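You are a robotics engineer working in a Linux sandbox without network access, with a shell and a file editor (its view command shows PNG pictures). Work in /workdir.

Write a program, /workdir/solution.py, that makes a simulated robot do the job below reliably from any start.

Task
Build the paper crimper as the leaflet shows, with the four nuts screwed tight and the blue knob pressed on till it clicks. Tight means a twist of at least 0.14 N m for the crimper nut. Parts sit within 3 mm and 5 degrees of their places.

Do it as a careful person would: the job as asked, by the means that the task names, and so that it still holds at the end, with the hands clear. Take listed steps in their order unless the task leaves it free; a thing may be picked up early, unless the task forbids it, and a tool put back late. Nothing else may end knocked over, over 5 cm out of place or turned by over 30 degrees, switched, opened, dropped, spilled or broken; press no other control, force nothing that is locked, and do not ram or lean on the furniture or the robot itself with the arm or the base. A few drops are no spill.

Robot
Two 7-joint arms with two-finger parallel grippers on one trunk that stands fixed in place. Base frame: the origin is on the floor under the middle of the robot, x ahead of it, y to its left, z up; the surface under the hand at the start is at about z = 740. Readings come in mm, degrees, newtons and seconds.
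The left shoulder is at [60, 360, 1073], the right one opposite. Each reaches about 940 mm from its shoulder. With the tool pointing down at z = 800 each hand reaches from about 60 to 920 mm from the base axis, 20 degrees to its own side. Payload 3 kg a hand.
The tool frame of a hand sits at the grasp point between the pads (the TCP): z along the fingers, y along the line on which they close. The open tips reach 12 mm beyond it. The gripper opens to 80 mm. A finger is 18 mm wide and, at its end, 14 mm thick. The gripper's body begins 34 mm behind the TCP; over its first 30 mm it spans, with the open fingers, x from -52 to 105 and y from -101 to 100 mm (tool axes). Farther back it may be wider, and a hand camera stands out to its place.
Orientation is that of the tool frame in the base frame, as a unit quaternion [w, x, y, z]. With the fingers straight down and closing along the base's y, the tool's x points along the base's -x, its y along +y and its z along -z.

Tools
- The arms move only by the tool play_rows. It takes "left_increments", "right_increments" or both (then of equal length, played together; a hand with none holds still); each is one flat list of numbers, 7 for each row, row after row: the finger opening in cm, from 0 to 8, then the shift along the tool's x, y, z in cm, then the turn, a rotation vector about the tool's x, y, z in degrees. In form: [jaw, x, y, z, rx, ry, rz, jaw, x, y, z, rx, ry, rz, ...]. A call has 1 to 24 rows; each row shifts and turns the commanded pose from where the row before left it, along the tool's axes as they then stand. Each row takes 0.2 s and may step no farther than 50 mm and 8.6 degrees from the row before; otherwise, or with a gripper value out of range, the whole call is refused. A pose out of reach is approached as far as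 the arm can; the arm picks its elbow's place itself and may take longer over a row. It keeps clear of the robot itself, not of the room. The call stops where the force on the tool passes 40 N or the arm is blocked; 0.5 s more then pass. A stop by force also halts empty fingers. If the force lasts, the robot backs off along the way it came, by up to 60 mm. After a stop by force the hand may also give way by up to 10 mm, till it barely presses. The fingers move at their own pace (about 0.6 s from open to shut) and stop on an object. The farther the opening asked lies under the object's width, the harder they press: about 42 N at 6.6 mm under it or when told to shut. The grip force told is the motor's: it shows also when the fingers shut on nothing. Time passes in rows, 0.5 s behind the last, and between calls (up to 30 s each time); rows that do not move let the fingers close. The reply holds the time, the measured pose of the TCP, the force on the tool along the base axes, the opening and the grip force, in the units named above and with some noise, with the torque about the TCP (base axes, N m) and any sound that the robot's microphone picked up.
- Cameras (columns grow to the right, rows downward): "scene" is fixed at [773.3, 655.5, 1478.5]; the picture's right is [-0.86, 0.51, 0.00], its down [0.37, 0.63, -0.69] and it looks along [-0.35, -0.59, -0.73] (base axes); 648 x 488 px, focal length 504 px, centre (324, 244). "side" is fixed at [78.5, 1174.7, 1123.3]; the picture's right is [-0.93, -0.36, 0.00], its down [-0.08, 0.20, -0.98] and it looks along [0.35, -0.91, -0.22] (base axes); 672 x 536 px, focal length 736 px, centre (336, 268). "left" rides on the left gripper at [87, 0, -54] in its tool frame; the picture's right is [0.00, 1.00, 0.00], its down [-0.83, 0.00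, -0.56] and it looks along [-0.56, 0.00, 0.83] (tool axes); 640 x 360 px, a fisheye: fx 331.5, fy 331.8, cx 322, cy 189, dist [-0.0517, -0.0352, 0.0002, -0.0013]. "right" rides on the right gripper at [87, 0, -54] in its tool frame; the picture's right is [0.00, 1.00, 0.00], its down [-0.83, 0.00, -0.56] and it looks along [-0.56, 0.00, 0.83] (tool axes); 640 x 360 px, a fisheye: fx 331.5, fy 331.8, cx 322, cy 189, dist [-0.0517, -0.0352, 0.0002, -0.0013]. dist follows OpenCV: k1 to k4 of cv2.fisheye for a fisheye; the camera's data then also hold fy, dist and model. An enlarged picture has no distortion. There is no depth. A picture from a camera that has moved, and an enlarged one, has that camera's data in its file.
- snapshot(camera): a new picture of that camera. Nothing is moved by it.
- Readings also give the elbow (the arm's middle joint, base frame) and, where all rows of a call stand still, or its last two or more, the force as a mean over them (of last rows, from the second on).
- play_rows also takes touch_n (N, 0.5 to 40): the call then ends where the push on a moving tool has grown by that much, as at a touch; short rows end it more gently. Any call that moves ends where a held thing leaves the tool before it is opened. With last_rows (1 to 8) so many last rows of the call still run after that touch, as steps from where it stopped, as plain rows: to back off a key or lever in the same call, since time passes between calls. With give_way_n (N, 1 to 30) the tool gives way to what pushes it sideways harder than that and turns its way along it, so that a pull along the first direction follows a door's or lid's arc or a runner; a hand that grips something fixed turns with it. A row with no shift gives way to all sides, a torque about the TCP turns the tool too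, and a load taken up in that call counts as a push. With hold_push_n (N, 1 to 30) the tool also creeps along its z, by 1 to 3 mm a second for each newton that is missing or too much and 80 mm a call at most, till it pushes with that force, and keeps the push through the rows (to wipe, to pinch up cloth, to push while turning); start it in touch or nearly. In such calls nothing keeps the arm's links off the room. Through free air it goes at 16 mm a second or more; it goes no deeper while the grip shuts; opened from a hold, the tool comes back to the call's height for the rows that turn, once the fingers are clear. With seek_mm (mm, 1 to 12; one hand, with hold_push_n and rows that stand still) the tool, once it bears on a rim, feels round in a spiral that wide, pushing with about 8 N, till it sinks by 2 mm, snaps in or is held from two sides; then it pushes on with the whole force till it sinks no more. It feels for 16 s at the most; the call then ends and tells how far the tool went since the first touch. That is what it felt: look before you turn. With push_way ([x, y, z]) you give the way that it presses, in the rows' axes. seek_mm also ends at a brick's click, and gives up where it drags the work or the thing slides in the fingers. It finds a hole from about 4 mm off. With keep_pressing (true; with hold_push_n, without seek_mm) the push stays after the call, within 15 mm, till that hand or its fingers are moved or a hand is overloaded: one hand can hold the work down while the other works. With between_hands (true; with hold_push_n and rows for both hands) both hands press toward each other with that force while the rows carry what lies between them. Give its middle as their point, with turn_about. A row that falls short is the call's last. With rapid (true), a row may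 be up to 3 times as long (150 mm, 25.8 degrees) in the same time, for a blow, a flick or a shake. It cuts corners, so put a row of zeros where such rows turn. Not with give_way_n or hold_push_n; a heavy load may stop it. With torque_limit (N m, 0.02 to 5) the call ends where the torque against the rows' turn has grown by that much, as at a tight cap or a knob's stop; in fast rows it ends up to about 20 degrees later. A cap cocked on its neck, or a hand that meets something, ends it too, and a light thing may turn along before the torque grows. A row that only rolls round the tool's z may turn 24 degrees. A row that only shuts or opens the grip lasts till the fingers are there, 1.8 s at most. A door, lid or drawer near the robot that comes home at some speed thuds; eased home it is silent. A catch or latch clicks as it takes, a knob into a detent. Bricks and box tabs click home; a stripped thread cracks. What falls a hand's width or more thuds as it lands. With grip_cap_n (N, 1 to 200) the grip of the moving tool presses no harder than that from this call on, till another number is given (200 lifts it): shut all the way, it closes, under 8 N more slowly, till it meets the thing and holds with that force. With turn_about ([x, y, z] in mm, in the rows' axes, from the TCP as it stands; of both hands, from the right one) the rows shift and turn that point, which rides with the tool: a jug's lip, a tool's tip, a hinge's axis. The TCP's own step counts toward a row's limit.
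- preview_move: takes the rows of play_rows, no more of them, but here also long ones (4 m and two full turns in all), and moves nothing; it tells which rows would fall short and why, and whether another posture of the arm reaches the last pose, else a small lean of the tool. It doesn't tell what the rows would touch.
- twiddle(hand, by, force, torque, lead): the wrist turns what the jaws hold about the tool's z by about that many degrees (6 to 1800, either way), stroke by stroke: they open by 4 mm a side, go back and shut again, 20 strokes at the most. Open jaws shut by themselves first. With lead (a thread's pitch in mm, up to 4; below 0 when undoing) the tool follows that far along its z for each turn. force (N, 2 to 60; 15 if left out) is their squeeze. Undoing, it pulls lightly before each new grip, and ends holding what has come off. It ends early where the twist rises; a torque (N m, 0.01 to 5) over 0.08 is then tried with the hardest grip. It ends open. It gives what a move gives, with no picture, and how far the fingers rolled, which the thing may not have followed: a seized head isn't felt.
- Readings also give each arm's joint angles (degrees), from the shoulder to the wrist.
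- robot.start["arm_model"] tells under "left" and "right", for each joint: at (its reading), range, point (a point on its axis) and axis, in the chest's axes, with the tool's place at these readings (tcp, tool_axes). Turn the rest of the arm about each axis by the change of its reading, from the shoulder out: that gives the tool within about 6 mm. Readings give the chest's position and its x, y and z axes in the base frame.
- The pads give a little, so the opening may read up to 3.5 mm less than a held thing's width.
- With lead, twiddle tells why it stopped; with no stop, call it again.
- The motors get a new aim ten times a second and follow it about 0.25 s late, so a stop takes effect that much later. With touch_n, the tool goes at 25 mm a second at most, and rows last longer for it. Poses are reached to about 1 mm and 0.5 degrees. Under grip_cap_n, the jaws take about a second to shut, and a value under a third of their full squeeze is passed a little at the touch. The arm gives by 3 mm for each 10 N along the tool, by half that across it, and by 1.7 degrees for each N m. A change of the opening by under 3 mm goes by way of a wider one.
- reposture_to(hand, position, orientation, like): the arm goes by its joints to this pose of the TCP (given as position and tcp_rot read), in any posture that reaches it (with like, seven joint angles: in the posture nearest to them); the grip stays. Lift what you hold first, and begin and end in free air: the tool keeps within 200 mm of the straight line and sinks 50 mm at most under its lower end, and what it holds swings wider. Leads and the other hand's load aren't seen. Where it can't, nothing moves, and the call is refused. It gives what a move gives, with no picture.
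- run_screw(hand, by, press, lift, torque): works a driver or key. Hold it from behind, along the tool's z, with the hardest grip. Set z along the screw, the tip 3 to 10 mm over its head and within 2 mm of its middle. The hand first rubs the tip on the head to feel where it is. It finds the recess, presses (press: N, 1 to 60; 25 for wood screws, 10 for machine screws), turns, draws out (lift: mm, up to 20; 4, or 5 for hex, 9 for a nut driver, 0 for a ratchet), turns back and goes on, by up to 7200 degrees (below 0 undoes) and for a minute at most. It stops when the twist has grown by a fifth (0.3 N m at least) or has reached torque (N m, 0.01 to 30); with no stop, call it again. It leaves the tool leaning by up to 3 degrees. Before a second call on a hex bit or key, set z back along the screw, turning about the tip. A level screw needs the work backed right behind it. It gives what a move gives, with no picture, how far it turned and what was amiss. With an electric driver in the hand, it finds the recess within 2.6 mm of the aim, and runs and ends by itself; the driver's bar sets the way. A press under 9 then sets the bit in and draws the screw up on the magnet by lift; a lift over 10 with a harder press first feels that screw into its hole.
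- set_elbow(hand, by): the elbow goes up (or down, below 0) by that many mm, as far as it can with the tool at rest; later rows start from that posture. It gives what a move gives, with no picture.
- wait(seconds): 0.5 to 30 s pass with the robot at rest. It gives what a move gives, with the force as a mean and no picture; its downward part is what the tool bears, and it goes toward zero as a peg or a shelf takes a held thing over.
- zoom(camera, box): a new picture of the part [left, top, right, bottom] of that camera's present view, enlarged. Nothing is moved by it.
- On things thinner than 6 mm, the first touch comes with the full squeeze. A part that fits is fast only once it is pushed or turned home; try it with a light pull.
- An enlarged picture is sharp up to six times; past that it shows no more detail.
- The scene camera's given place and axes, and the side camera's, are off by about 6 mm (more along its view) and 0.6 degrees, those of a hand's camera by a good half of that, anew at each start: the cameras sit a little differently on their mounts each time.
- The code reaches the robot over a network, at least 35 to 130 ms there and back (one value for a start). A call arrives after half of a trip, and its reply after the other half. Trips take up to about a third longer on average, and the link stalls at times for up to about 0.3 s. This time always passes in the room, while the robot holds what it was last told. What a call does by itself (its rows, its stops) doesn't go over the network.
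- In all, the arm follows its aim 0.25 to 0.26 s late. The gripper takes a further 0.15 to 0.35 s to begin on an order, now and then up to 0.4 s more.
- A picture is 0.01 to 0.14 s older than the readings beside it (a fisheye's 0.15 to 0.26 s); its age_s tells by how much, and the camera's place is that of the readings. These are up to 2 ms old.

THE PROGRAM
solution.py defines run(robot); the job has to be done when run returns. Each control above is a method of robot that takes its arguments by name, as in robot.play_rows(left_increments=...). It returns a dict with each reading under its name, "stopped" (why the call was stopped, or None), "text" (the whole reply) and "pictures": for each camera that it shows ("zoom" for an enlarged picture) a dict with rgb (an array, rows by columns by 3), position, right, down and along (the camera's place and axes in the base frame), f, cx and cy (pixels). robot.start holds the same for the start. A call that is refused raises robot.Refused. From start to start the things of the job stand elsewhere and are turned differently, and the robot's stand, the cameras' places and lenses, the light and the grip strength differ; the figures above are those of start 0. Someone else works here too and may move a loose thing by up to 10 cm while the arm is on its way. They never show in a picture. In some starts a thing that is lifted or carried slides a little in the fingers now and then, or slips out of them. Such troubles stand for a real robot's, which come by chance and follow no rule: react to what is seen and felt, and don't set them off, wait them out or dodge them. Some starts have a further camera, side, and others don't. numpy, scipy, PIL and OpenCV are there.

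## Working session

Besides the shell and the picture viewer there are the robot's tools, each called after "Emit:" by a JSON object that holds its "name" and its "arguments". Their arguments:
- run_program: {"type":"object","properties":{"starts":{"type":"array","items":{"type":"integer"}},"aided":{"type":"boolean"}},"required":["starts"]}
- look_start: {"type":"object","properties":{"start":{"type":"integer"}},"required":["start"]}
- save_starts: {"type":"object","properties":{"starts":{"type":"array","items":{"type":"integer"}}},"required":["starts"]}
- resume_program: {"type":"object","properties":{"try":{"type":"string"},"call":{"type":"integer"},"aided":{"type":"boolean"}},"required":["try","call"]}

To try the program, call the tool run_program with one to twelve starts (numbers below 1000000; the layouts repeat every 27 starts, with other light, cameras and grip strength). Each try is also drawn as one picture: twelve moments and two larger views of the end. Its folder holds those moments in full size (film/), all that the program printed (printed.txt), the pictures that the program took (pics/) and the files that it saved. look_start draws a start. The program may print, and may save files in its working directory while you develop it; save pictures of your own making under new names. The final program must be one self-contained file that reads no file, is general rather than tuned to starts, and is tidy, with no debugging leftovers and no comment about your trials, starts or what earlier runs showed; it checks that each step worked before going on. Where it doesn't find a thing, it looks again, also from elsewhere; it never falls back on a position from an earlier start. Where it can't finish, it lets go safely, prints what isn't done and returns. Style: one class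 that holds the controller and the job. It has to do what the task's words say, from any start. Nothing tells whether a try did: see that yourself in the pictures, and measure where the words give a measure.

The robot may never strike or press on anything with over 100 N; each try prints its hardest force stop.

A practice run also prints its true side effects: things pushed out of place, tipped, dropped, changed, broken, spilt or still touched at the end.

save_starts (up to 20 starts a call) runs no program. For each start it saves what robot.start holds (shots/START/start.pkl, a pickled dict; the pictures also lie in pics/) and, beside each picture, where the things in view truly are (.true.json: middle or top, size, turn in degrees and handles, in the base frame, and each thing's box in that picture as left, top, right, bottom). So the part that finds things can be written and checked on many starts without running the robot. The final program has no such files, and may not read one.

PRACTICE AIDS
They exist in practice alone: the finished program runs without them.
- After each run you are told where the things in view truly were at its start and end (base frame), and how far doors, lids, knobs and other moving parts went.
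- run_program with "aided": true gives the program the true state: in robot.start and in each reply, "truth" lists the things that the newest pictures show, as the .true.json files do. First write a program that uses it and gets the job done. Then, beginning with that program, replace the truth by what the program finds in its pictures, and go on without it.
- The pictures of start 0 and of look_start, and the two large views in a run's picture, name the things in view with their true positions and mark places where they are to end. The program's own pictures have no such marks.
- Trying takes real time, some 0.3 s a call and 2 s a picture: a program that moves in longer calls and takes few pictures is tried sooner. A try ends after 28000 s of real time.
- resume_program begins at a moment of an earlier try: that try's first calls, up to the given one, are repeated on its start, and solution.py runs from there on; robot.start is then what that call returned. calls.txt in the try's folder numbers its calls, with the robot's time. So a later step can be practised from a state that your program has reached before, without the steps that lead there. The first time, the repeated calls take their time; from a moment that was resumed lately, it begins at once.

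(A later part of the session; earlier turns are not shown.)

View /workdir/runs/021_start116/film.png

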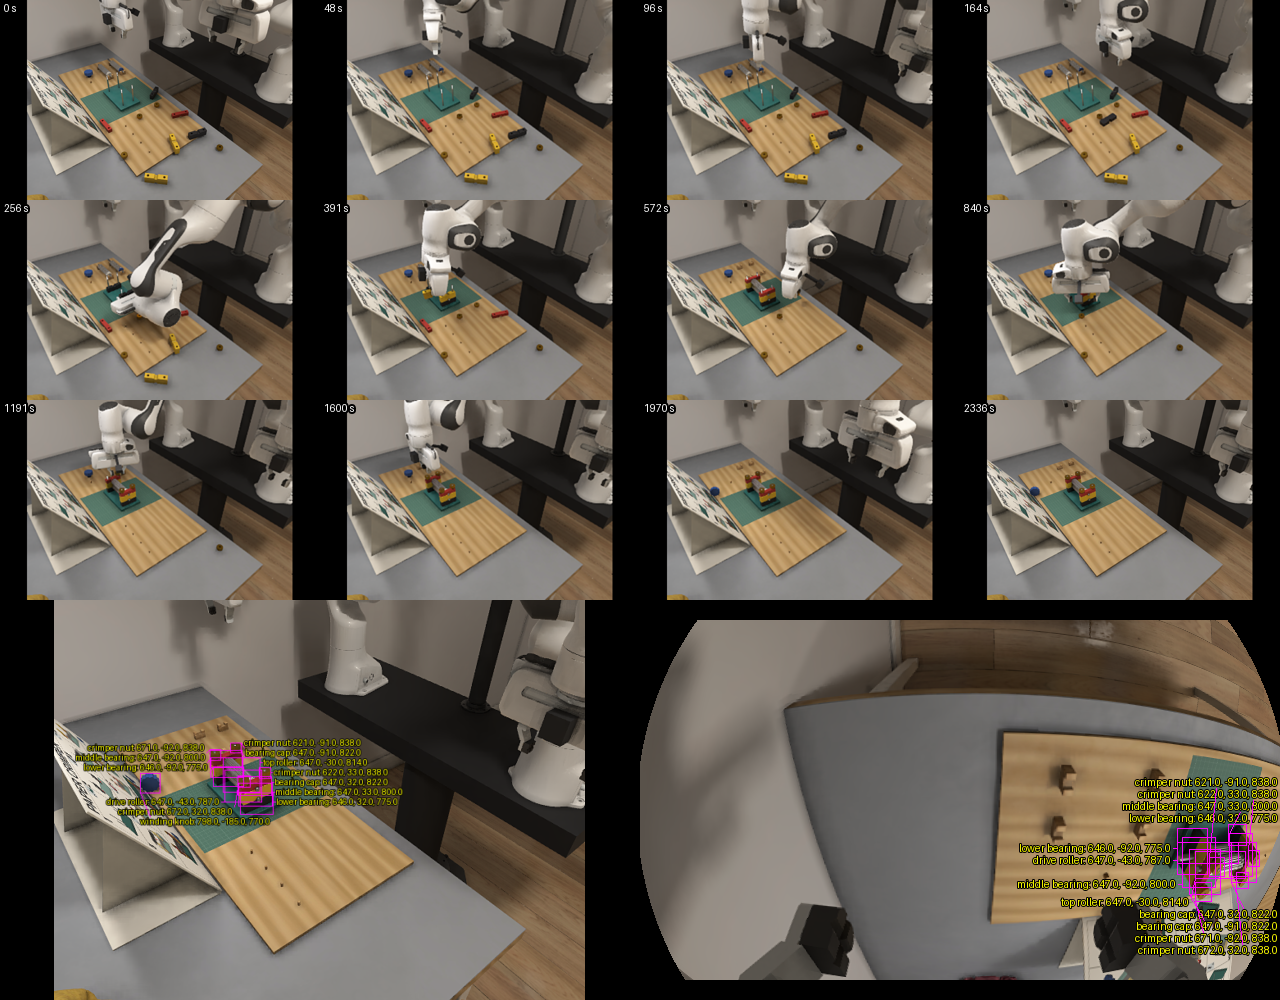

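View /workdir/runs/021_start126/film.png

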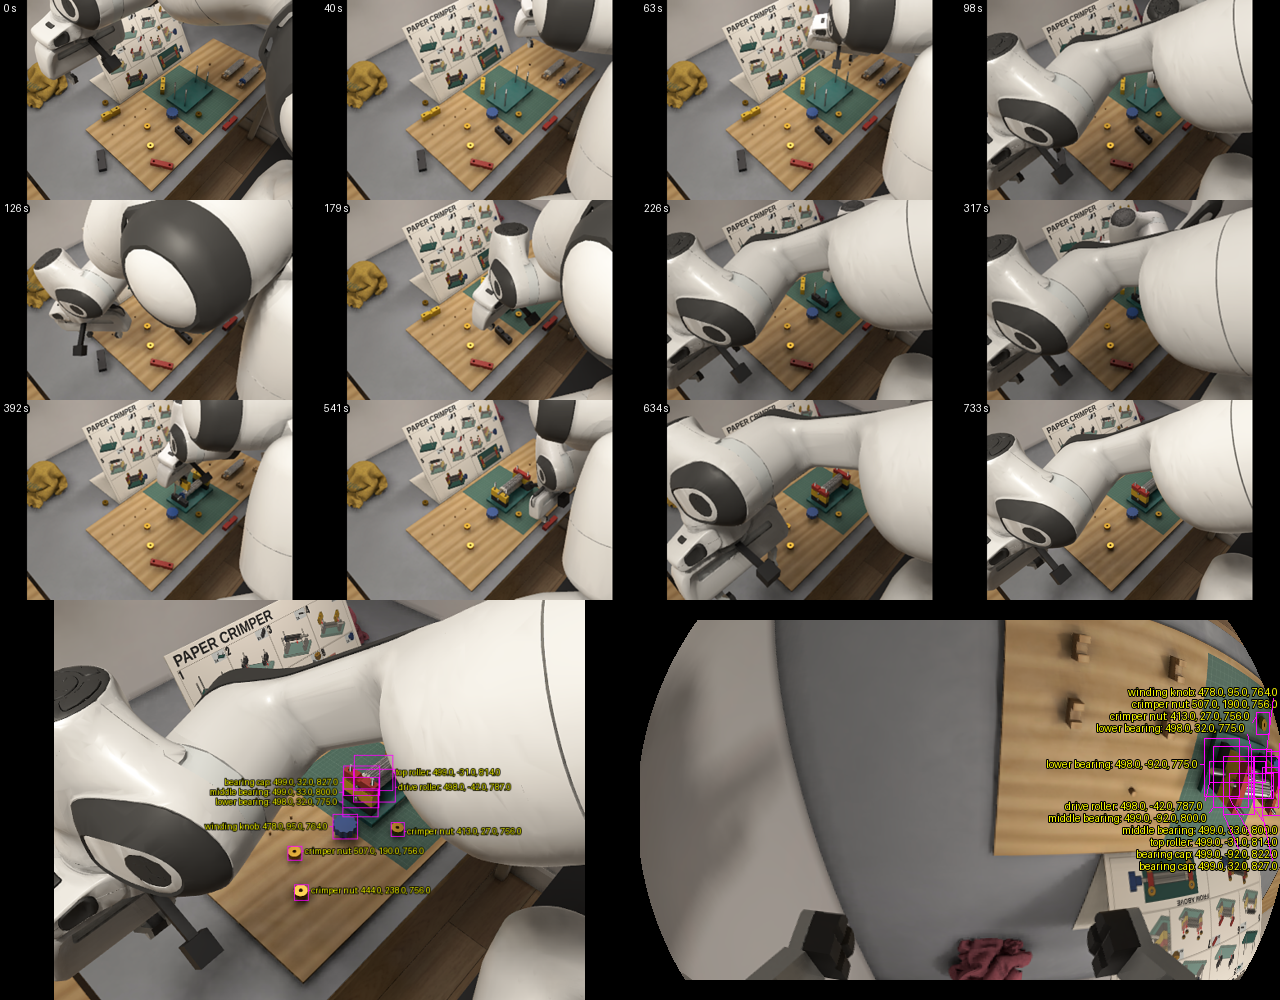

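```bash
cd /workdir; cat src/10_head.py src/45_grasp.py src/70_handling.py
```

```text
"""Builds the paper crimper shown on the leaflet.

The hand cameras are calibrated on the four posts. Every part is then found by its colour, measured
by fitting its edges, picked with a grasp that clears everything known, measured again in the
fingers and set in its place under a force guard. A part that lies wrongly or out of reach is first
stood upright on a free spot. Lengths are in mm and angles in degrees; a pose is a 4 x 4 matrix.
"""
from contextlib import suppress
from itertools import islice, product
from types import SimpleNamespace

import cv2
import numpy as np
from numpy.linalg import inv, norm
from scipy.optimize import least_squares
from scipy.spatial.transform import Rotation

HANDS = ("left", "right")
OTHER = {"left": "right", "right": "left"}
SIDE = {"left": 1, "right": -1}

TABLE_Z = 740.0
BOARD_THICKNESS = 9.0
FINGER_ROOM = 9.0
TOUCH = 4.0
# Twists on a nut in N m: where it counts as run down, the least that is accepted, and the aim.
SNUG_TWIST, LEAST_TWIST, FULL_TWIST = 0.12, 0.17, 0.24
TWIST_NOISE = 0.033

# The crimper's frame lies on the board under the middle of the base: x away from its front, y to the left.
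PLATE_TOP = 14.0
POST_TOP = 98.0
TIGHT_NUT_Z = 88.5
POST_X, POST_Y = 25.0, 62.0
POSTS = [(x, y) for y in (POST_Y, -POST_Y) for x in (POST_X, -POST_X)]
# The board bears forks and pegs (x, y, half length, half width, height), and a wall stands to its right.
FIXTURES = ([(x, y, 14.5, 6.5, 19) for x in (-40, -110) for y in (-174, -297)]
            + [(75, y, 2.5, 2.5, 10) for y in (164, 216, 268, 320)] + [(55, -200, 4.5, 4.5, 11)])
WALL_Y = -610.0

# A bearing's frame has x along its length and z up; round parts have z along their axis.
LOWER, MIDDLE, CAP = "lower bearing", "middle bearing", "bearing cap"
DRIVE, TOP, NUT, KNOB = "drive roller", "top roller", "nut", "knob"
BASE, BOARD, LEAFLET = "base", "board", "leaflet"
BEARINGS, ROLLERS = (LOWER, MIDDLE, CAP), (DRIVE, TOP)
HALF = {LOWER: (35, 8, 12), MIDDLE: (35, 8, 13.5), CAP: (35, 8, 8), NUT: (11, 11, 7.5),
        KNOB: (20.5, 20.5, 15.5), DRIVE: (13, 13, 52), TOP: (13, 13, 52)}
BEVEL = 0.15
NOTCHED_FACES = {LOWER: (1,), MIDDLE: (1, -1), CAP: (-1,)}
ROUND_OUTLINE = {NUT: [(7, -7.5), (10.5, -2.5), (10.5, 7.5)], KNOB: [(10, -15.5), (20, -0.5), (20, 15.5)],
                 DRIVE: [(13, -52), (13, 52)], TOP: [(13, -52), (13, 52)]}
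FOOTPRINT = {LOWER: (35, 9), MIDDLE: (35, 9), CAP: (35, 9), NUT: (10, 10), KNOB: (19, 19),
             DRIVE: (48, 12), TOP: (48, 12)}
# Where round parts are held: the height on the axis, how far the TCP stays behind that, and the width.
ROUND_GRIP = {NUT: (2.5, 5, 21.5), KNOB: (8, 4, 40), DRIVE: (0, 2, 26), TOP: (0, 2, 26)}
SHAFT_ENDS = {DRIVE: (-100.3, 74.3), TOP: (-74.3, 74.3)}

# Log red, green and blue are mixed into brightness, redness and yellowness.
FEATURE_MIX = np.float32([[1 / 3, 1, 0.5], [1 / 3, -1, 0.5], [1 / 3, 0, -1]])
FAINT_EDGE = 0.02
# How much brightness counts beside colour for the edges of a thing.
SHADING = {LOWER: 1.0, MIDDLE: 0.3, CAP: 0.3, NUT: 0.1, KNOB: 0.3, DRIVE: 0.3, TOP: 0.3, BASE: 1.0}
# The least score at which a part counts as seen in its seat.
SEEN = {LOWER: 0.48, MIDDLE: 0.48, CAP: 0.48, NUT: 0.38, KNOB: 0.4, DRIVE: 0.33, TOP: 0.33}
SEARCH_STAGES = ((1, 5), (0.6, 5), (0.4, 5), (0.25, 2), (0.15, 2))

# The heights at which a hand may cross the table, each with a bow toward the robot.
CROSSINGS = ((0, 0), (840, 0), (870, 0), (900, 0), (940, 0), (900, 10), (940, 20), (1000, 10), (1050, 0))
AWKWARD = 1.3

SURVEY_STOPS = (("right", 680, -280), ("right", 360, -280), ("left", 680, 380), ("left", 360, 380),
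                ("left", 360, 60), ("left", 680, 60))
SURVEY_SHIFTS = ((0, 0), (-50, 90), (40, -90))
# How far ahead of the tool's axis a part is looked at, and how far the wrist is swung out for that.
VIEW_ANGLES = ((26, 0), (38, 0), (38, 20), (38, 36), (38, 50))
# Distance, twist, swing and sideways shift of the poses from which a camera is calibrated.
CALIBRATION_STOPS = ((240, 0, (0, 0, 0), 80), (240, 0, (0, 0, 0), -80), (190, 70, (0, 0, 0), 0),
                     (190, 0, (25, 0, 0), 0), (190, 0, (-25, 0, 0), 0), (190, -70, (0, 0, 0), 0),
                     (170, 0, (0, -12, 0), 0))




# ---------------------------------------------------------------- grasps and seats

def grasps(kind):
    """The tool poses that hold a part, in its frame; each with the width between the pads and a cost."""
    half, found = np.array(HALF[kind]), []
    if kind in BEARINGS:
        closings = [(turn(), 0.0), (turn(z=90), 0.4), (turn(x=90), 0.4)]
    else:
        closings = [(turn(z=angle), 0.0) for angle in range(15, 195, 30 if kind == KNOB else 15)]
        closings += [(turn(x=90), 0.6)] * (kind not in ROLLERS)
    for (closing, cost), angle, flip in product(closings, range(0, 360, 5 if kind == KNOB else 15), (0, 180)):
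        tool = closing @ turn(y=angle) @ DOWN @ turn(z=flip)
        if kind in BEARINGS:
            height, back = 0, 1 + np.min(half / (abs(tool[:3, 2]) + 1e-9))
            width = 2 * abs(tool[:3, 1]) @ half
        else:
            height, back, width = ROUND_GRIP[kind] if abs(tool[2, 1]) < 0.5 else (0, 3, 2 * half[2])
        found += [(shift(z=height + aside) @ tool @ shift(z=-back), width, cost + abs(aside) / 20)
                  for aside in ((0, 35, -35) if kind in ROLLERS else (0,))]
    return found


def likenesses(kind):
    """The turns after which a part looks the same."""
    if kind not in BEARINGS:
        return [turn(z=angle) for angle in range(0, 360, 30)]
    return [turn(), turn(z=180)] + [turn(x=180), turn(y=180)] * (kind == MIDDLE)


def make_seats():
    """The places of the parts in the crimper's frame, step by step as on the leaflet.

    Each has the way in, how far the part is engaged along that way, and how far it may slide by itself.
    """
    def seat(kind, frame, way=-Z):
        engaged = 15 if kind == KNOB else POST_TOP - lowest_point(kind, frame)
        return SimpleNamespace(kind=kind, frame=frame, way=way, engaged=engaged,
                               slide=engaged / 2 * (kind in BEARINGS), filled=False, done=False)

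    def pair(kind, height):
        return [seat(kind, shift(0, y, height)) for y in (POST_Y, -POST_Y)]

    return [pair(LOWER, 26), [seat(DRIVE, shift(z=38) @ turn(x=-90))],
            pair(MIDDLE, 51.5), [seat(TOP, shift(z=65) @ turn(x=-90))],
            pair(CAP, 73), [seat(NUT, shift(x, y, 95)) for x, y in POSTS],
            [seat(KNOB, shift(0, -100.5, 38) @ turn(x=90) @ turn(z=15), Y)]]

    # ------------------------------------------------------------ planning

    def tries_of(self, hand, tool):
        """How often a hand has tried in vain to fetch a part with about this grasp."""
        return sum(one.hand == hand and apart(one.tool, tool) < 15 and norm(rotation_vector(inv(one.tool) @ tool)) < 25
                   for one in self.tries)

    def holds(self, kind, frame):
        """The ways to pick a part up that clear all fixed things, each with a cost."""
        fixed, loose, found = self.fixed_things(), self.loose_things(but=moved(frame, part_boxes(kind))), []
        top = 2 * frame[2, 3] - lowest_point(kind, frame)
        for grasp, width, cost in grasps(kind):
            lean = lean_of(-(frame @ grasp)[:3, 2])
            if lean > 55 or abs((frame @ grasp)[2, 1]) > 0.35:
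                continue
            shape = hand_boxes(width + FINGER_ROOM)
            for lift in (0, 2.5, 5, 8):
                tool = shift(z=lift) @ frame @ grasp
                if tool[2, 3] < top + 8 and clearance(column(tool, shape), fixed) > 1.5:
                    cost += (lean / 45) ** 2 + lift / 15 + max(0, 3 - clearance(moved(tool, shape), loose)) / 15
                    found += [SimpleNamespace(kind=kind, hand=hand, tool=tool, part=inv(tool) @ frame, width=width,
                                              cost=cost + strain(hand, tool) + self.tries_of(hand, tool) / 3,
                                              reached=None, seat=None) for hand in HANDS]
                    break
        return found

    def release_height(self, hold, seat, frame, neighbours):
        """How near to its seat the hand can bring a part before the hand touches anything."""
        shape, things = hand_boxes(hold.width + FINGER_ROOM), self.fixed_things() + neighbours
        for height in np.arange(np.ceil(seat.engaged), -1, -1):
            if clearance(moved(self.base @ shift(*-seat.way * height) @ frame @ inv(hold.part), shape), things) < 2:
                return height + 1
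        return 0

    def has_room(self, hold, goal, frame):
        """Whether a hand can bring a part into a goal and let go of it there."""
        if goal.seat:
            return self.release_height(hold, goal.seat, inv(self.base) @ frame, goal.neighbours) <= goal.seat.slide
        hand = list(column(shift(z=3) @ frame @ inv(hold.part), hand_boxes(hold.width + FINGER_ROOM)))
        part = list(moved(frame, part_boxes(hold.kind)))
        return (clearance(hand, self.fixed_things()) > 2 and clearance(part, self.crimper()) > 15
                and clearance(hand + part, goal.neighbours) > 0)

    def options(self, holds, goals):
        """Yields holds, goals and poses of the part in them that leave the hand room, the easiest first."""
        if not holds or not goals:
            return
        targets = [(goal, goal.frame @ likeness) for goal in goals for likeness in likenesses(holds[0].kind)]
        frames, prices = np.array([frame for _, frame in targets]), np.array([goal.cost for goal, _ in targets])
        costs = []
        for hold in holds:
            tools = frames @ inv(hold.part)
            leans, strains = lean_of(-tools[:, :3, 2]), strain(hold.hand, tools)
            usable = (leans < 80) & (strains < 1) & (tools[:, 2, 0] > -0.6) & (abs(tools[:, 2, 1]) < 0.35)
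            if goals[0].seat and hold.kind == KNOB:
                usable &= (tools[:, 2, 0] > 0.3) & (hold.hand == "right")
            elif goals[0].seat:
                usable &= tools[:, 2, 0] > -0.3
            costs.append(np.where(usable, hold.cost + prices + 1.2 * (leans / 45) ** 2 + strains, np.inf))
        costs = np.array(costs)
        for i, j in zip(*np.unravel_index(np.argsort(costs, axis=None)[:3000], costs.shape)):
            if costs[i, j] < np.inf and holds[i].reached is not False and self.has_room(holds[i], *targets[j]):
                yield holds[i], *targets[j]

    def choose(self, options):
        """The first of these options that the arm can reach, or None."""
        for hold, goal, frame in islice(options, 100):
            hold.reached = hold.reached or self.reaches(hold.hand, hold.tool)
            tool = frame @ inv(hold.part)
            if hold.reached and self.reaches(hold.hand, tool):
                return hold, goal, frame
        return None

    def free_spots(self, kind, roll, neighbours):
        """Goals on the emptiest spots of the board for a part that is rolled so far from upright."""
        def cost_of(spot):
            room = min(apart(spot, thing) - thing[3, :2].max() / 2 for thing in neighbours + self.crimper())
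            efforts = [strain(hand, tool_pose(spot[:3, 3], azimuth(hand, spot[:3, 3]))) for hand in HANDS]
            return max(0, 110 - room) / 40 + max(efforts)

        def lying(spot, frame):
            return shift(z=spot[2, 3] - lowest_point(kind, frame)) @ frame

        spots, goals = [self.board @ shift(x, y) for x in (-115, -65, -15, 35) for y in range(-120, 321, 40)], []
        for spot, angle in product(sorted(spots, key=cost_of)[:8], range(0, 360, 30)):
            cost, rest = cost_of(spot), lying(spot, spot @ turn(z=angle) @ turn(x=roll))
            goals += [SimpleNamespace(frame=lying(spot, rest @ turn(x=tilt)), rest=rest, seat=None,
                                      cost=cost + abs(tilt) / 30, neighbours=neighbours) for tilt in (0, 15, -15)]
        return goals

    def choose_spot(self, holds, neighbours, seats=()):
        """A plan to put a part down on a free spot, if possible so that it can go on into a seat from there."""
        verdicts = {}

        def leads_on(goal):
            key = tuple(np.round(goal.rest[:3, 0 if holds[0].kind in BEARINGS else 2:]).ravel())
            if key not in verdicts:
                verdicts[key] = any(self.options(self.holds(holds[0].kind, goal.rest), seats))
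            return verdicts[key]

        for picky, roll in product((True, False) if seats else (False,), (0, 90, 180)):
            if holds and (holds[0].kind not in ROLLERS or roll == 90):
                options = self.options(holds, self.free_spots(holds[0].kind, roll, neighbours))
                plan = self.choose(option for option in options if not picky or leads_on(option[1]))
                if plan:
                    return plan
        return None

    # ------------------------------------------------------------ handling

    def check_grip(self):
        if not -4.5 < self.gap(self.held.hand) - self.held.width < 2.5:
            raise RuntimeError(f"the {self.held.kind} is not held as it should be")

    def pick(self, hold):
        """Sees that a part is still there, feels the way down round it, grips it and lifts it."""
        hand, kind = hold.hand, hold.kind
        near = shift(*16 * upward(hold.tool))
        hover = shift(z=40) @ near @ hold.tool
        roomy = clearance(column(hover, finger_boxes(80)), self.fixed_things()) > 8
        self.set_fingers(hand, 80 if roomy else hold.width + FINGER_ROOM)
        self.travel(hand, hover)
        frame = hold.tool @ hold.part
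        found = self.measure(hand, kind, frame, (1.5, 1.5, 0.7, 1, 1, 2))
        if found.score < 0.3 or apart(found.frame, frame) > 5:
            self.note(self.view_of(hand, self.picture(hand)))
            raise RuntimeError(f"the {kind} is no longer where it was")
        frame[:3, 3] = found.frame[:3, 3]
        grasp = frame @ inv(hold.part)
        self.opening[hand] = min(80, hold.width + FINGER_ROOM)
        self.move(hand, shift(z=22) @ near @ grasp, rest=1)
        if self.feel(hand, near @ grasp):
            self.feel(hand, grasp)
        if self.tool(hand)[2, 3] > grasp[2, 3] + 4:
            self.snags += list(moved(self.shifted(hand, -5 * Z), finger_boxes(self.gap(hand))))
            self.move(hand, shift(z=40) @ near @ grasp)
            raise RuntimeError(f"a finger met something beside the {kind}")
        hold.part[:3, 3] = (inv(self.tool(hand)) @ frame)[:3, 3] * (1, 0, 1)
        self.set_fingers(hand, 0)
        self.held, self.snags, hold.origin = hold, [], frame
        self.move(hand, self.shifted(hand, 15 * Z), step=8)
        self.move(hand, self.shifted(hand, 45 * Z))
        self.check_grip()
        self.sightings = self.sightings_beside(moved(frame, part_boxes(kind)))

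    def let_go(self):
        held, self.held = self.held, None
        self.set_fingers(held.hand, max(held.width, self.gap(held.hand)) + FINGER_ROOM)

    def put_down(self, frame):
        """Lowers the held part toward a pose till it touches, and leaves it there."""
        hand, kind, goal = self.held.hand, self.held.kind, frame @ inv(self.held.part)
        self.travel(hand, shift(z=45) @ goal)
        self.feel(hand, shift(z=-4) @ goal, 3)
        self.let_go()
        self.move(hand, self.shifted(hand, 60 * Z), step=20)
        self.sightings.append(SimpleNamespace(kind=kind, frame=shift(*frame[:2, 3], MAP[0, 0, 2]), score=1.1))

    def insert(self, seat, frame):
        """Brings the held part into its seat, where it is to have this pose in the crimper's frame."""
        held, hand = self.held, self.held.hand

        def aim(height):
            return self.base @ shift(*-seat.way * height) @ frame @ inv(held.part)

        def height_now():
            return (frame - inv(self.base) @ self.tool(hand) @ held.part)[:3, 3] @ seat.way

        def lookout():
            return raised(aim(seat.engaged + 12), self.base[2, 3] + POST_TOP + 35)

        self.travel(hand, lookout())
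        held.seat = seat
        for attempt in range(3):
            self.measure_base(hand)
            self.measure_held()
            release = self.release_height(held, seat, frame, self.loose_things())
            if release > seat.slide + 3:
                raise RuntimeError(f"the {seat.kind} sits too badly in the fingers")
            way, depth = self.base[:3, :3] @ seat.way, release or -1.5
            if seat.kind == KNOB:
                self.back_up()
            if all(self.feel(hand, aim(seat.engaged + gap)) for gap in (12, 8, 5, 2)):
                self.feel(hand, aim(depth))
            if height_now() > release + 3 and (attempt or height_now() < seat.engaged - 3):
                self.feel(hand, self.shifted(hand, way * (height_now() - depth)), 2 * TOUCH)
            if attempt and height_now() > seat.engaged - 3:
                self.play(hand, [], rest=3, hold_push_n=8, seek_mm=3, push_way=(way @ self.tool(hand)[:3, :3]).tolist())
            if seat.kind == KNOB and height_now() < seat.engaged - 3:
                self.press_till_click(hand, way)
            seat.filled = self.clicked if seat.kind == KNOB else height_now() < max(release + 4, seat.slide)
            if seat.filled:
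                self.let_go()
            self.move(hand, self.shifted(hand, -way * (seat.engaged + 12 - height_now())), step=15)
            if seat.kind == KNOB:
                self.move("left", self.shifted("left", 30 * way))
            self.move(hand, lookout())
            if seat.filled:
                return
            self.steady(hand)
        raise RuntimeError(f"the {seat.kind} does not go into its place")

    def back_up(self):
        """Sets the left fingertips against the far bearings, so that the knob's push does not move the base."""
        def against(distance):
            return self.base @ tool_pose((0, POST_Y + distance, 46), 90, (-60, 0, 0))

        self.opening["left"], self.clicked = 24, False
        self.go("left", against(45))
        self.move("left", against(15), step=2, touch_n=3)

    def press_till_click(self, hand, way):
        for force in (15, 28):
            if not self.clicked:
                self.move(hand, self.shifted(hand, 15 * way), step=1.5, touch_n=force)

    def over(self, seat, height):
        """The tool pose that points down at a seated part from this far above its top."""
        top = -lowest_point(seat.kind, pose(seat.frame[:3, :3]))
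        return tool_pose(apply(self.base, seat.frame[:3, 3] + (top + height) * Z))

    def hand_for(self, tool):
        return min(HANDS, key=lambda hand: strain(hand, tool) + apart(self.tool(hand), tool) / 2000)

    def settle(self, seat):
        """Sees that a part has reached its seat, and nudges it down with the fingertips where it hangs."""
        hand = min(HANDS, key=lambda one: apart(self.tool(one), self.base @ seat.frame))
        self.set_fingers(hand, 80)
        height = self.height_in(hand, seat)
        if height < 3:
            return
        if seat.kind != KNOB:
            hand = self.hand_for(self.over(seat, 0))
            self.opening[hand] = 0
            self.travel(hand, self.over(seat, POST_TOP + 35 - seat.frame[2, 3]))
            self.feel(hand, self.over(seat, 11), 2 * TOUCH)
            self.move(hand, self.over(seat, POST_TOP + 35 - seat.frame[2, 3]), step=15)
        raise RuntimeError(f"the {seat.kind} has not reached its place")

    def twist(self, hand):
        """Turns a nut on in small steps with the hardest grip; tells the greatest twist that it has borne."""
        opening, readings, borne = self.opening[hand], [], 0
        self.set_fingers(hand, 0)
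        while borne < FULL_TWIST and len(readings) < 25:
            self.move(hand, self.tool(hand) @ turn(z=2), rest=1)
            readings.append(self.state[hand + "_wrist_torque"][2])
            borne = max(borne, sum(readings[-4:]) / 4, readings[-1] - 3 * TWIST_NOISE)
        self.set_fingers(hand, opening)
        self.move(hand, self.shifted(hand, 40 * Z), step=20)
        return borne

    def tighten(self, seat):
        """Runs a nut down its thread, sees that it has reached the cap, and twists it tight."""
        seat.frame[2, 3], snug = TIGHT_NUT_Z, False
        hand = self.hand_for(self.over(seat, 0))
        for _ in range(9):
            self.opening[hand] = ROUND_GRIP[NUT][2] + FINGER_ROOM
            self.travel(hand, self.over(seat, 40))
            height = max(0, self.height_in(hand, seat))
            self.go(hand, self.over(seat, 40))
            if not all(self.feel(hand, self.over(seat, height + gap)) for gap in (16, 8, 0)):
                continue
            if snug and height < 2:
                if self.twist(hand) > LEAST_TWIST:
                    return
                snug = False
            else:
                self.state = self.robot.twiddle(hand=hand, by=1800, force=15, torque=SNUG_TWIST, lead=1.0)
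                snug = "rose to the torque" in self.state["text"]
        raise RuntimeError("a nut does not get tight")
```

```bash
cd /workdir; cat src/60_looking.py src/80_job.py
```

```text
    # ------------------------------------------------------------ looking

    def picture(self, hand, points=None):
        """A picture from a hand's camera, enlarged to the region that holds these points."""
        if points is not None:
            lens = self.robot.start["pictures"][hand]
            pixels = to_pixels(lens, apply(inv(self.tool(hand) @ self.mount[hand]), points))
            size, side = np.array(lens["rgb"].shape[1::-1]), max(np.ptp(pixels, axis=0).max(), 60)
            if side <= size.min():
                corner = np.clip((pixels.min(0) + pixels.max(0) - side) / 2, 0, size - side)
                return self.robot.zoom(camera=hand, box=[int(v) for v in (*corner, *corner + side)])["pictures"]["zoom"]
        return self.robot.snapshot(camera=hand)["pictures"][hand]

    def view_of(self, hand, picture, grain=1.0, shading=1.0):
        tool = pose((camera_of(picture) @ inv(MOUNT))[:3, :3], self.tool(hand)[:3, 3])
        view = make_view(picture, tool, self.mount[hand], grain, shading)
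        view.hand = hand
        return without(view, moved(tool, finger_boxes(self.gap(hand))))

    def close_views(self, hand, kind, points):
        """A coarse and a fine view of a thing that lies among these points."""
        picture = self.picture(hand, points)
        detail = picture["f"] / norm(np.mean(points, 0) - picture["position"])
        return [self.view_of(hand, picture, max(1, detail / wanted), SHADING[kind])
                for wanted in (2.3 if kind == NUT else 1.5, 4)]

    def measure(self, hand, kind, guess, spread, axes=np.eye(4), hidden=()):
        """Fits a thing near a guess from where the hand stands, first coarsely and then finely."""
        margin = (2 * max(spread[:3]) + 3) * np.r_[np.eye(3), -np.eye(3)]
        points = (apply(guess, MODELS[kind].edges[0])[:, None] + margin).reshape(-1, 3)
        coarse, fine = (without(view, hidden) for view in self.close_views(hand, kind, points))
        found = fit(kind, [coarse], guess, spread, axes)
        found.frame, found.view = fit(kind, [fine], found.frame, spread, axes, search=False).frame, fine
        return found

    def look_at(self, hand, point, twist):
        """Takes a hand to where it looks down on a point of the crimper."""
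        point = apply(self.base, point)
        self.travel(hand, facing(point, 200, azimuth(hand, point) + twist))

    def sees_base(self, hand):
        """Tells whether the base shows well from where a hand stands, and if so notes its pose."""
        guess, fits = level_pose(self.base, self.level[hand]), []
        for spread in (2, 7):
            fits.append(self.measure(hand, BASE, guess, (spread, spread, 0.2, 0.05, 0.05, spread / 2),
                                     hidden=moved(self.tool(hand), self.load(hand))))
            if fits[-1].score > 0.42:
                break
        found = max(fits, key=lambda option: option.score)
        seen = found.score > 0.31 and found.met > 25
        if seen:
            self.base = level_pose(found.frame, self.level[hand])
        return seen

    def measure_base(self, hand):
        """Measures where the base stands now, for it slides easily. If need be the hand goes to look and comes back."""
        if self.sees_base(hand):
            return
        start = self.tool(hand)
        for twist in (0, 50):
            self.look_at(hand, (0, 0, POST_TOP), twist)
            if self.sees_base(hand):
                self.travel(hand, start)
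                return
        self.survey_due = True
        raise RuntimeError("the base is not where it was")

    def measure_held(self):
        """Measures how the part sits in the fingers, where it may have slid down."""
        held, tool = self.held, self.tool(self.held.hand)
        self.check_grip()
        found = self.measure(held.hand, held.kind, tool @ held.part, (2, 0.3, 1, 0.4, 2.5, 0.4), tool)
        if found.score < 0.65:
            slid = max((self.measure(held.hand, held.kind, shift(*-drop * upward(tool)) @ tool @ held.part,
                                     (4, 0.3, 1.5, 0.4, 6, 0.4), tool) for drop in (0, 3.5, 7)),
                       key=lambda option: option.score)
            found = slid if slid.score > found.score + 0.06 else found
        if found.score < 0.3:
            raise RuntimeError(f"the {held.kind} has turned in the fingers")
        held.part = inv(found.view.tool) @ found.frame

    def height_in(self, hand, seat):
        """How far a part is seen short of its seat. If no look shows it, the seat counts as empty again."""
        spread = (*0.7 + 3 * abs(seat.way), 1, 10 if seat.kind == KNOB else 1, 1)
        for twist in (None, 0, 50, -50):
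            if twist is not None:
                self.look_at(hand, seat.frame[:3, 3], twist)
            self.measure_base(hand)
            for height in np.arange(2, min(seat.engaged, 30) + 8, 8):
                guess = self.base @ shift(*-height * seat.way) @ seat.frame
                found = self.measure(hand, seat.kind, guess, spread, self.base)
                miss = (seat.frame - inv(self.base) @ found.frame)[:3, 3]
                if found.score > SEEN[seat.kind] and miss @ seat.way > -4 and norm(np.cross(miss, seat.way)) < 4:
                    return miss @ seat.way
        seat.filled = False
        raise RuntimeError(f"the {seat.kind} is not seen in its place")

    def calibrate(self, hand):
        """Finds out how a camera sits on its hand by looking at the base from all round."""
        middle, fits = apply(self.base, (0, 0, POST_TOP)), []
        ahead = azimuth(hand, middle)
        for distance, twist, swing, aside in CALIBRATION_STOPS:
            stop = facing(middle, distance, ahead + twist, apply(turn(z=ahead), swing), 27) @ shift(y=aside)
            if self.reaches(hand, stop):
                self.travel(hand, stop)
                fits.append(self.measure(hand, BASE, self.base, (6, 6, 5, 0.5, 0.5, 2)))
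        fits = [found for found in fits if found.score > 0.5]
        if len(fits) < 4:
            raise RuntimeError(f"the {hand} camera has too few good views of the base")
        self.mount[hand], base = calibrated(fits, self.base)
        correction = shift(*(base - self.base)[:3, 3])
        self.base, self.board, self.leaflet = base, correction @ self.board, correction @ self.leaflet
        self.level[hand] = base[2, 3]

    # ------------------------------------------------------------ finding

    def survey(self):
        """Looks over the whole table, each time from other places, and notes where everything is."""
        dx, dy = SURVEY_SHIFTS[self.surveys % len(SURVEY_SHIFTS)]
        self.surveys, views = self.surveys + 1, []
        for hand, x, y in SURVEY_STOPS:
            self.opening[hand] = 80
            distance, swing = (440, 0) if x > 500 else (400, 25)
            self.travel(hand, facing((x + dx, y + dy, TABLE_Z + 10), distance, swing=(0, swing, 0)))
            views.append(self.view_of(hand, self.picture(hand)))
        level = np.mean(list(self.level.values()) or TABLE_Z + BOARD_THICKNESS)
        self.base = base_in(views, level, self.base if any(seat.filled for seat in self.seats) else None)
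        self.board = fit(BOARD, views, self.base, (12, 12, 0.1, 0.01, 0.01, 2)).frame
        behind = self.board @ shift(165, 0, -BOARD_THICKNESS)
        self.leaflet = fit(LEAFLET, views, behind, (1, 40, 0.1, 0.01, 0.3, 1.5)).frame
        self.sightings, self.survey_due = [], False
        for view in views:
            self.note(view)

    def note(self, view):
        """Spots parts in a view. They replace earlier sightings where it sees well, and are returned."""
        features, steepness = from_above(without(view, self.crimper() + list(moved(self.leaflet, LEAFLET_FACE))))
        wood = (self.off_board(MAP) < -10) & (abs(apply(inv(self.board), MAP)[..., 1]) > 125) & (steepness > 0.5)
        if wood.sum() > 300:
            self.board_colour[view.hand] = np.median(features[wood], 0)
        if view.hand not in self.board_colour:
            return []
        masks = colour_masks(features, self.board_colour[view.hand])
        fresh = [sighting for kind in self.missing_kinds() for sighting in spot(kind, masks[kind] * (steepness > 0.6))]
        well_seen = cv2.erode(np.float32(steepness), np.ones((35, 35))) > 0.8
        self.sightings = fresh + [old for old in self.sightings if not well_seen[map_cell(old.frame)]]
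        return fresh

    def misses_at(self, sighting):
        """How often a close look near a sighting has led to nothing."""
        return sum(kind == sighting.kind and apart(frame, sighting.frame) < 25 for kind, frame in self.dead_ends)

    def promise(self, sighting):
        """How likely a sighting is to be a part: less so far from the board, above all toward the robot."""
        far_off = max(0, self.off_board(sighting.frame[:3, 3]) - 40)
        toward_robot = sighting.frame[0, 3] < self.board[0, 3] - 200
        return sighting.score - far_off / (50 if toward_robot else 250) - 0.3 * self.misses_at(sighting)

    def viewpoints(self, point, span, skip):
        """A hand and two poses side by side from which it sees a place; the best ones may be skipped."""
        options, things, crimper = [], self.fixed_things(), self.crimper()
        for hand, twist, (ahead, swing) in product(HANDS, (0, 45, -45, 90, -90), VIEW_ANGLES):
            tool = facing(point, 205 + span / 2, twist, turn(z=twist)[:3, 1] * swing, ahead)
            pair = sorted((tool @ shift(y=aside) for aside in (45, -45)), key=lambda stop: apart(stop, self.tool(hand)))
            sight = [box(shift(*place), (-12, -12, -6), (12, 12, 6))
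                     for stop in pair for place in np.linspace(point, (stop @ MOUNT)[:3, 3], 12)[1:]]
            cost = (strain(hand, np.array(pair)).max() + abs(point[1] - SHOULDER[1] * SIDE[hand]) / 500
                    + abs(twist) / 200 + (ahead + swing) / 100 + (clearance(sight, crimper) < 0))
            options.append((cost, hand, pair))
        for _, hand, pair in sorted(options, key=lambda option: option[0])[2 * skip:]:
            if all(clearance(moved(stop, HAND_BODY), things) > 20 for stop in pair) and self.reaches(hand, *pair):
                return hand, pair
        return None, []

    def inspect(self, sighting):
        """The pose of the part at a sighting, from two close looks, or None if there is none."""
        kind, patch, eye, views = sighting.kind, sighting.frame, None, []
        span = max(HALF[kind]) + 18 + 20 * (kind in ROLLERS)
        hand, stops = self.viewpoints(patch[:3, 3], span, self.misses_at(sighting))
        for stop in stops:
            self.opening[hand] = 80
            self.travel(hand, stop)
            near = [fresh for fresh in self.note(self.view_of(hand, self.picture(hand)))
                    if fresh.kind == kind and apart(fresh.frame, sighting.frame) < 30]
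            if near:
                patch, eye = max(near, key=lambda fresh: fresh.score).frame, apply(self.tool(hand), MOUNT[:3, 3])
            views.append(self.close_views(hand, kind, apply(patch, span * np.r_[np.eye(3), -np.eye(3)]))[0])
        if eye is None:
            return None
        sunk = np.clip(self.off_board(patch[:3, 3]) / 30 + 0.5, 0, 1)
        on_plate = all(abs((inv(self.base) @ patch)[:2, 3]) < (48, 82))
        ground = self.board[2, 3] - sunk * BOARD_THICKNESS + on_plate * PLATE_TOP
        return lying_pose(kind, views, patch, unit(patch[:3, 3] - eye), ground)

    def find(self, kind):
        """The pose of a loose part of this kind."""
        for least in (0.55, 0.4, 0.25):
            for _ in range(5):
                best = max((one for one in self.sightings if one.kind == kind), key=self.promise, default=None)
                if best is None or self.promise(best) < least:
                    break
                frame = self.inspect(best)
                if frame is not None:
                    return frame
                self.dead_ends.append((kind, best.frame))
            self.survey()
        self.dead_ends = []
        raise RuntimeError(f"no {kind} was found")

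    # ------------------------------------------------------------ the job

    def get_ready(self):
        self.survey()
        for hand in HANDS:
            self.calibrate(hand)

    def add_part(self, seats):
        """Fetches a part and sets it into one of these seats, which is returned."""
        kind = seats[0].kind
        for _ in range(4):
            frame = self.find(kind)
            holds, neighbours = self.holds(kind, frame), self.loose_things(but=moved(frame, part_boxes(kind)))
            goals = [SimpleNamespace(frame=self.base @ seat.frame, seat=seat, cost=0, neighbours=neighbours)
                     for seat in seats if not seat.filled]
            plan = self.choose(self.options(holds, goals)) or self.choose_spot(holds, neighbours, goals)
            if plan is None:
                self.dead_ends.append((kind, frame))
                continue
            hold, goal, frame = plan
            self.tries.append(hold)
            self.pick(hold)
            if goal.seat:
                self.insert(goal.seat, inv(self.base) @ frame)
                return goal.seat
            self.put_down(frame)
        raise RuntimeError(f"no {kind} can be taken up")

    def fill(self, seats):
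        """Gets one more part of a step into its seat and checks it there."""
        seat = next((one for one in seats if one.filled and not one.done), None) or self.add_part(seats)
        if seat.kind == NUT:
            self.tighten(seat)
        else:
            self.settle(seat)
        seat.done, self.tries = True, []

    def free_hands(self):
        """Puts down whatever is still held after a setback: on a free spot, or else where it lay."""
        held = self.held
        if held is None:
            return
        self.set_fingers(held.hand, 0)
        if self.gap(held.hand) > 3:
            held.reached = True
            plan = self.choose_spot([held], self.loose_things())
            self.put_down(plan[2] if plan else held.origin)
        elif held.seat:
            # The part slipped out above its seat and may have dropped into it; a look will tell.
            held.seat.filled = True
        self.held = None

    def persist(self, step, *arguments):
        """Does a step, and after a setback does it again with free hands."""
        for attempts_left in range(6, -1, -1):
            try:
                self.free_hands()
                if self.survey_due or attempts_left in (3, 1):
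                    self.survey()
                return step(*arguments)
            except (RuntimeError, ValueError, self.robot.Refused) as setback:
                if not attempts_left:
                    raise RuntimeError(setback) from setback

    def withdraw(self):
        for hand in HANDS:
            self.park(hand)

    def build(self):
        try:
            self.persist(self.get_ready)
            for seats in self.steps:
                for _ in seats:
                    self.persist(self.fill, seats)
            print("The paper crimper is built.")
        except RuntimeError as setback:
            print(f"Stopped: {setback}. Not done:", ", ".join(seat.kind for seat in self.seats if not seat.done))
        try:
            self.persist(self.withdraw)
        except RuntimeError as setback:
            print(f"The hands are not clear: {setback}.")


def run(robot):
    CrimperBuilder(robot).build()
```

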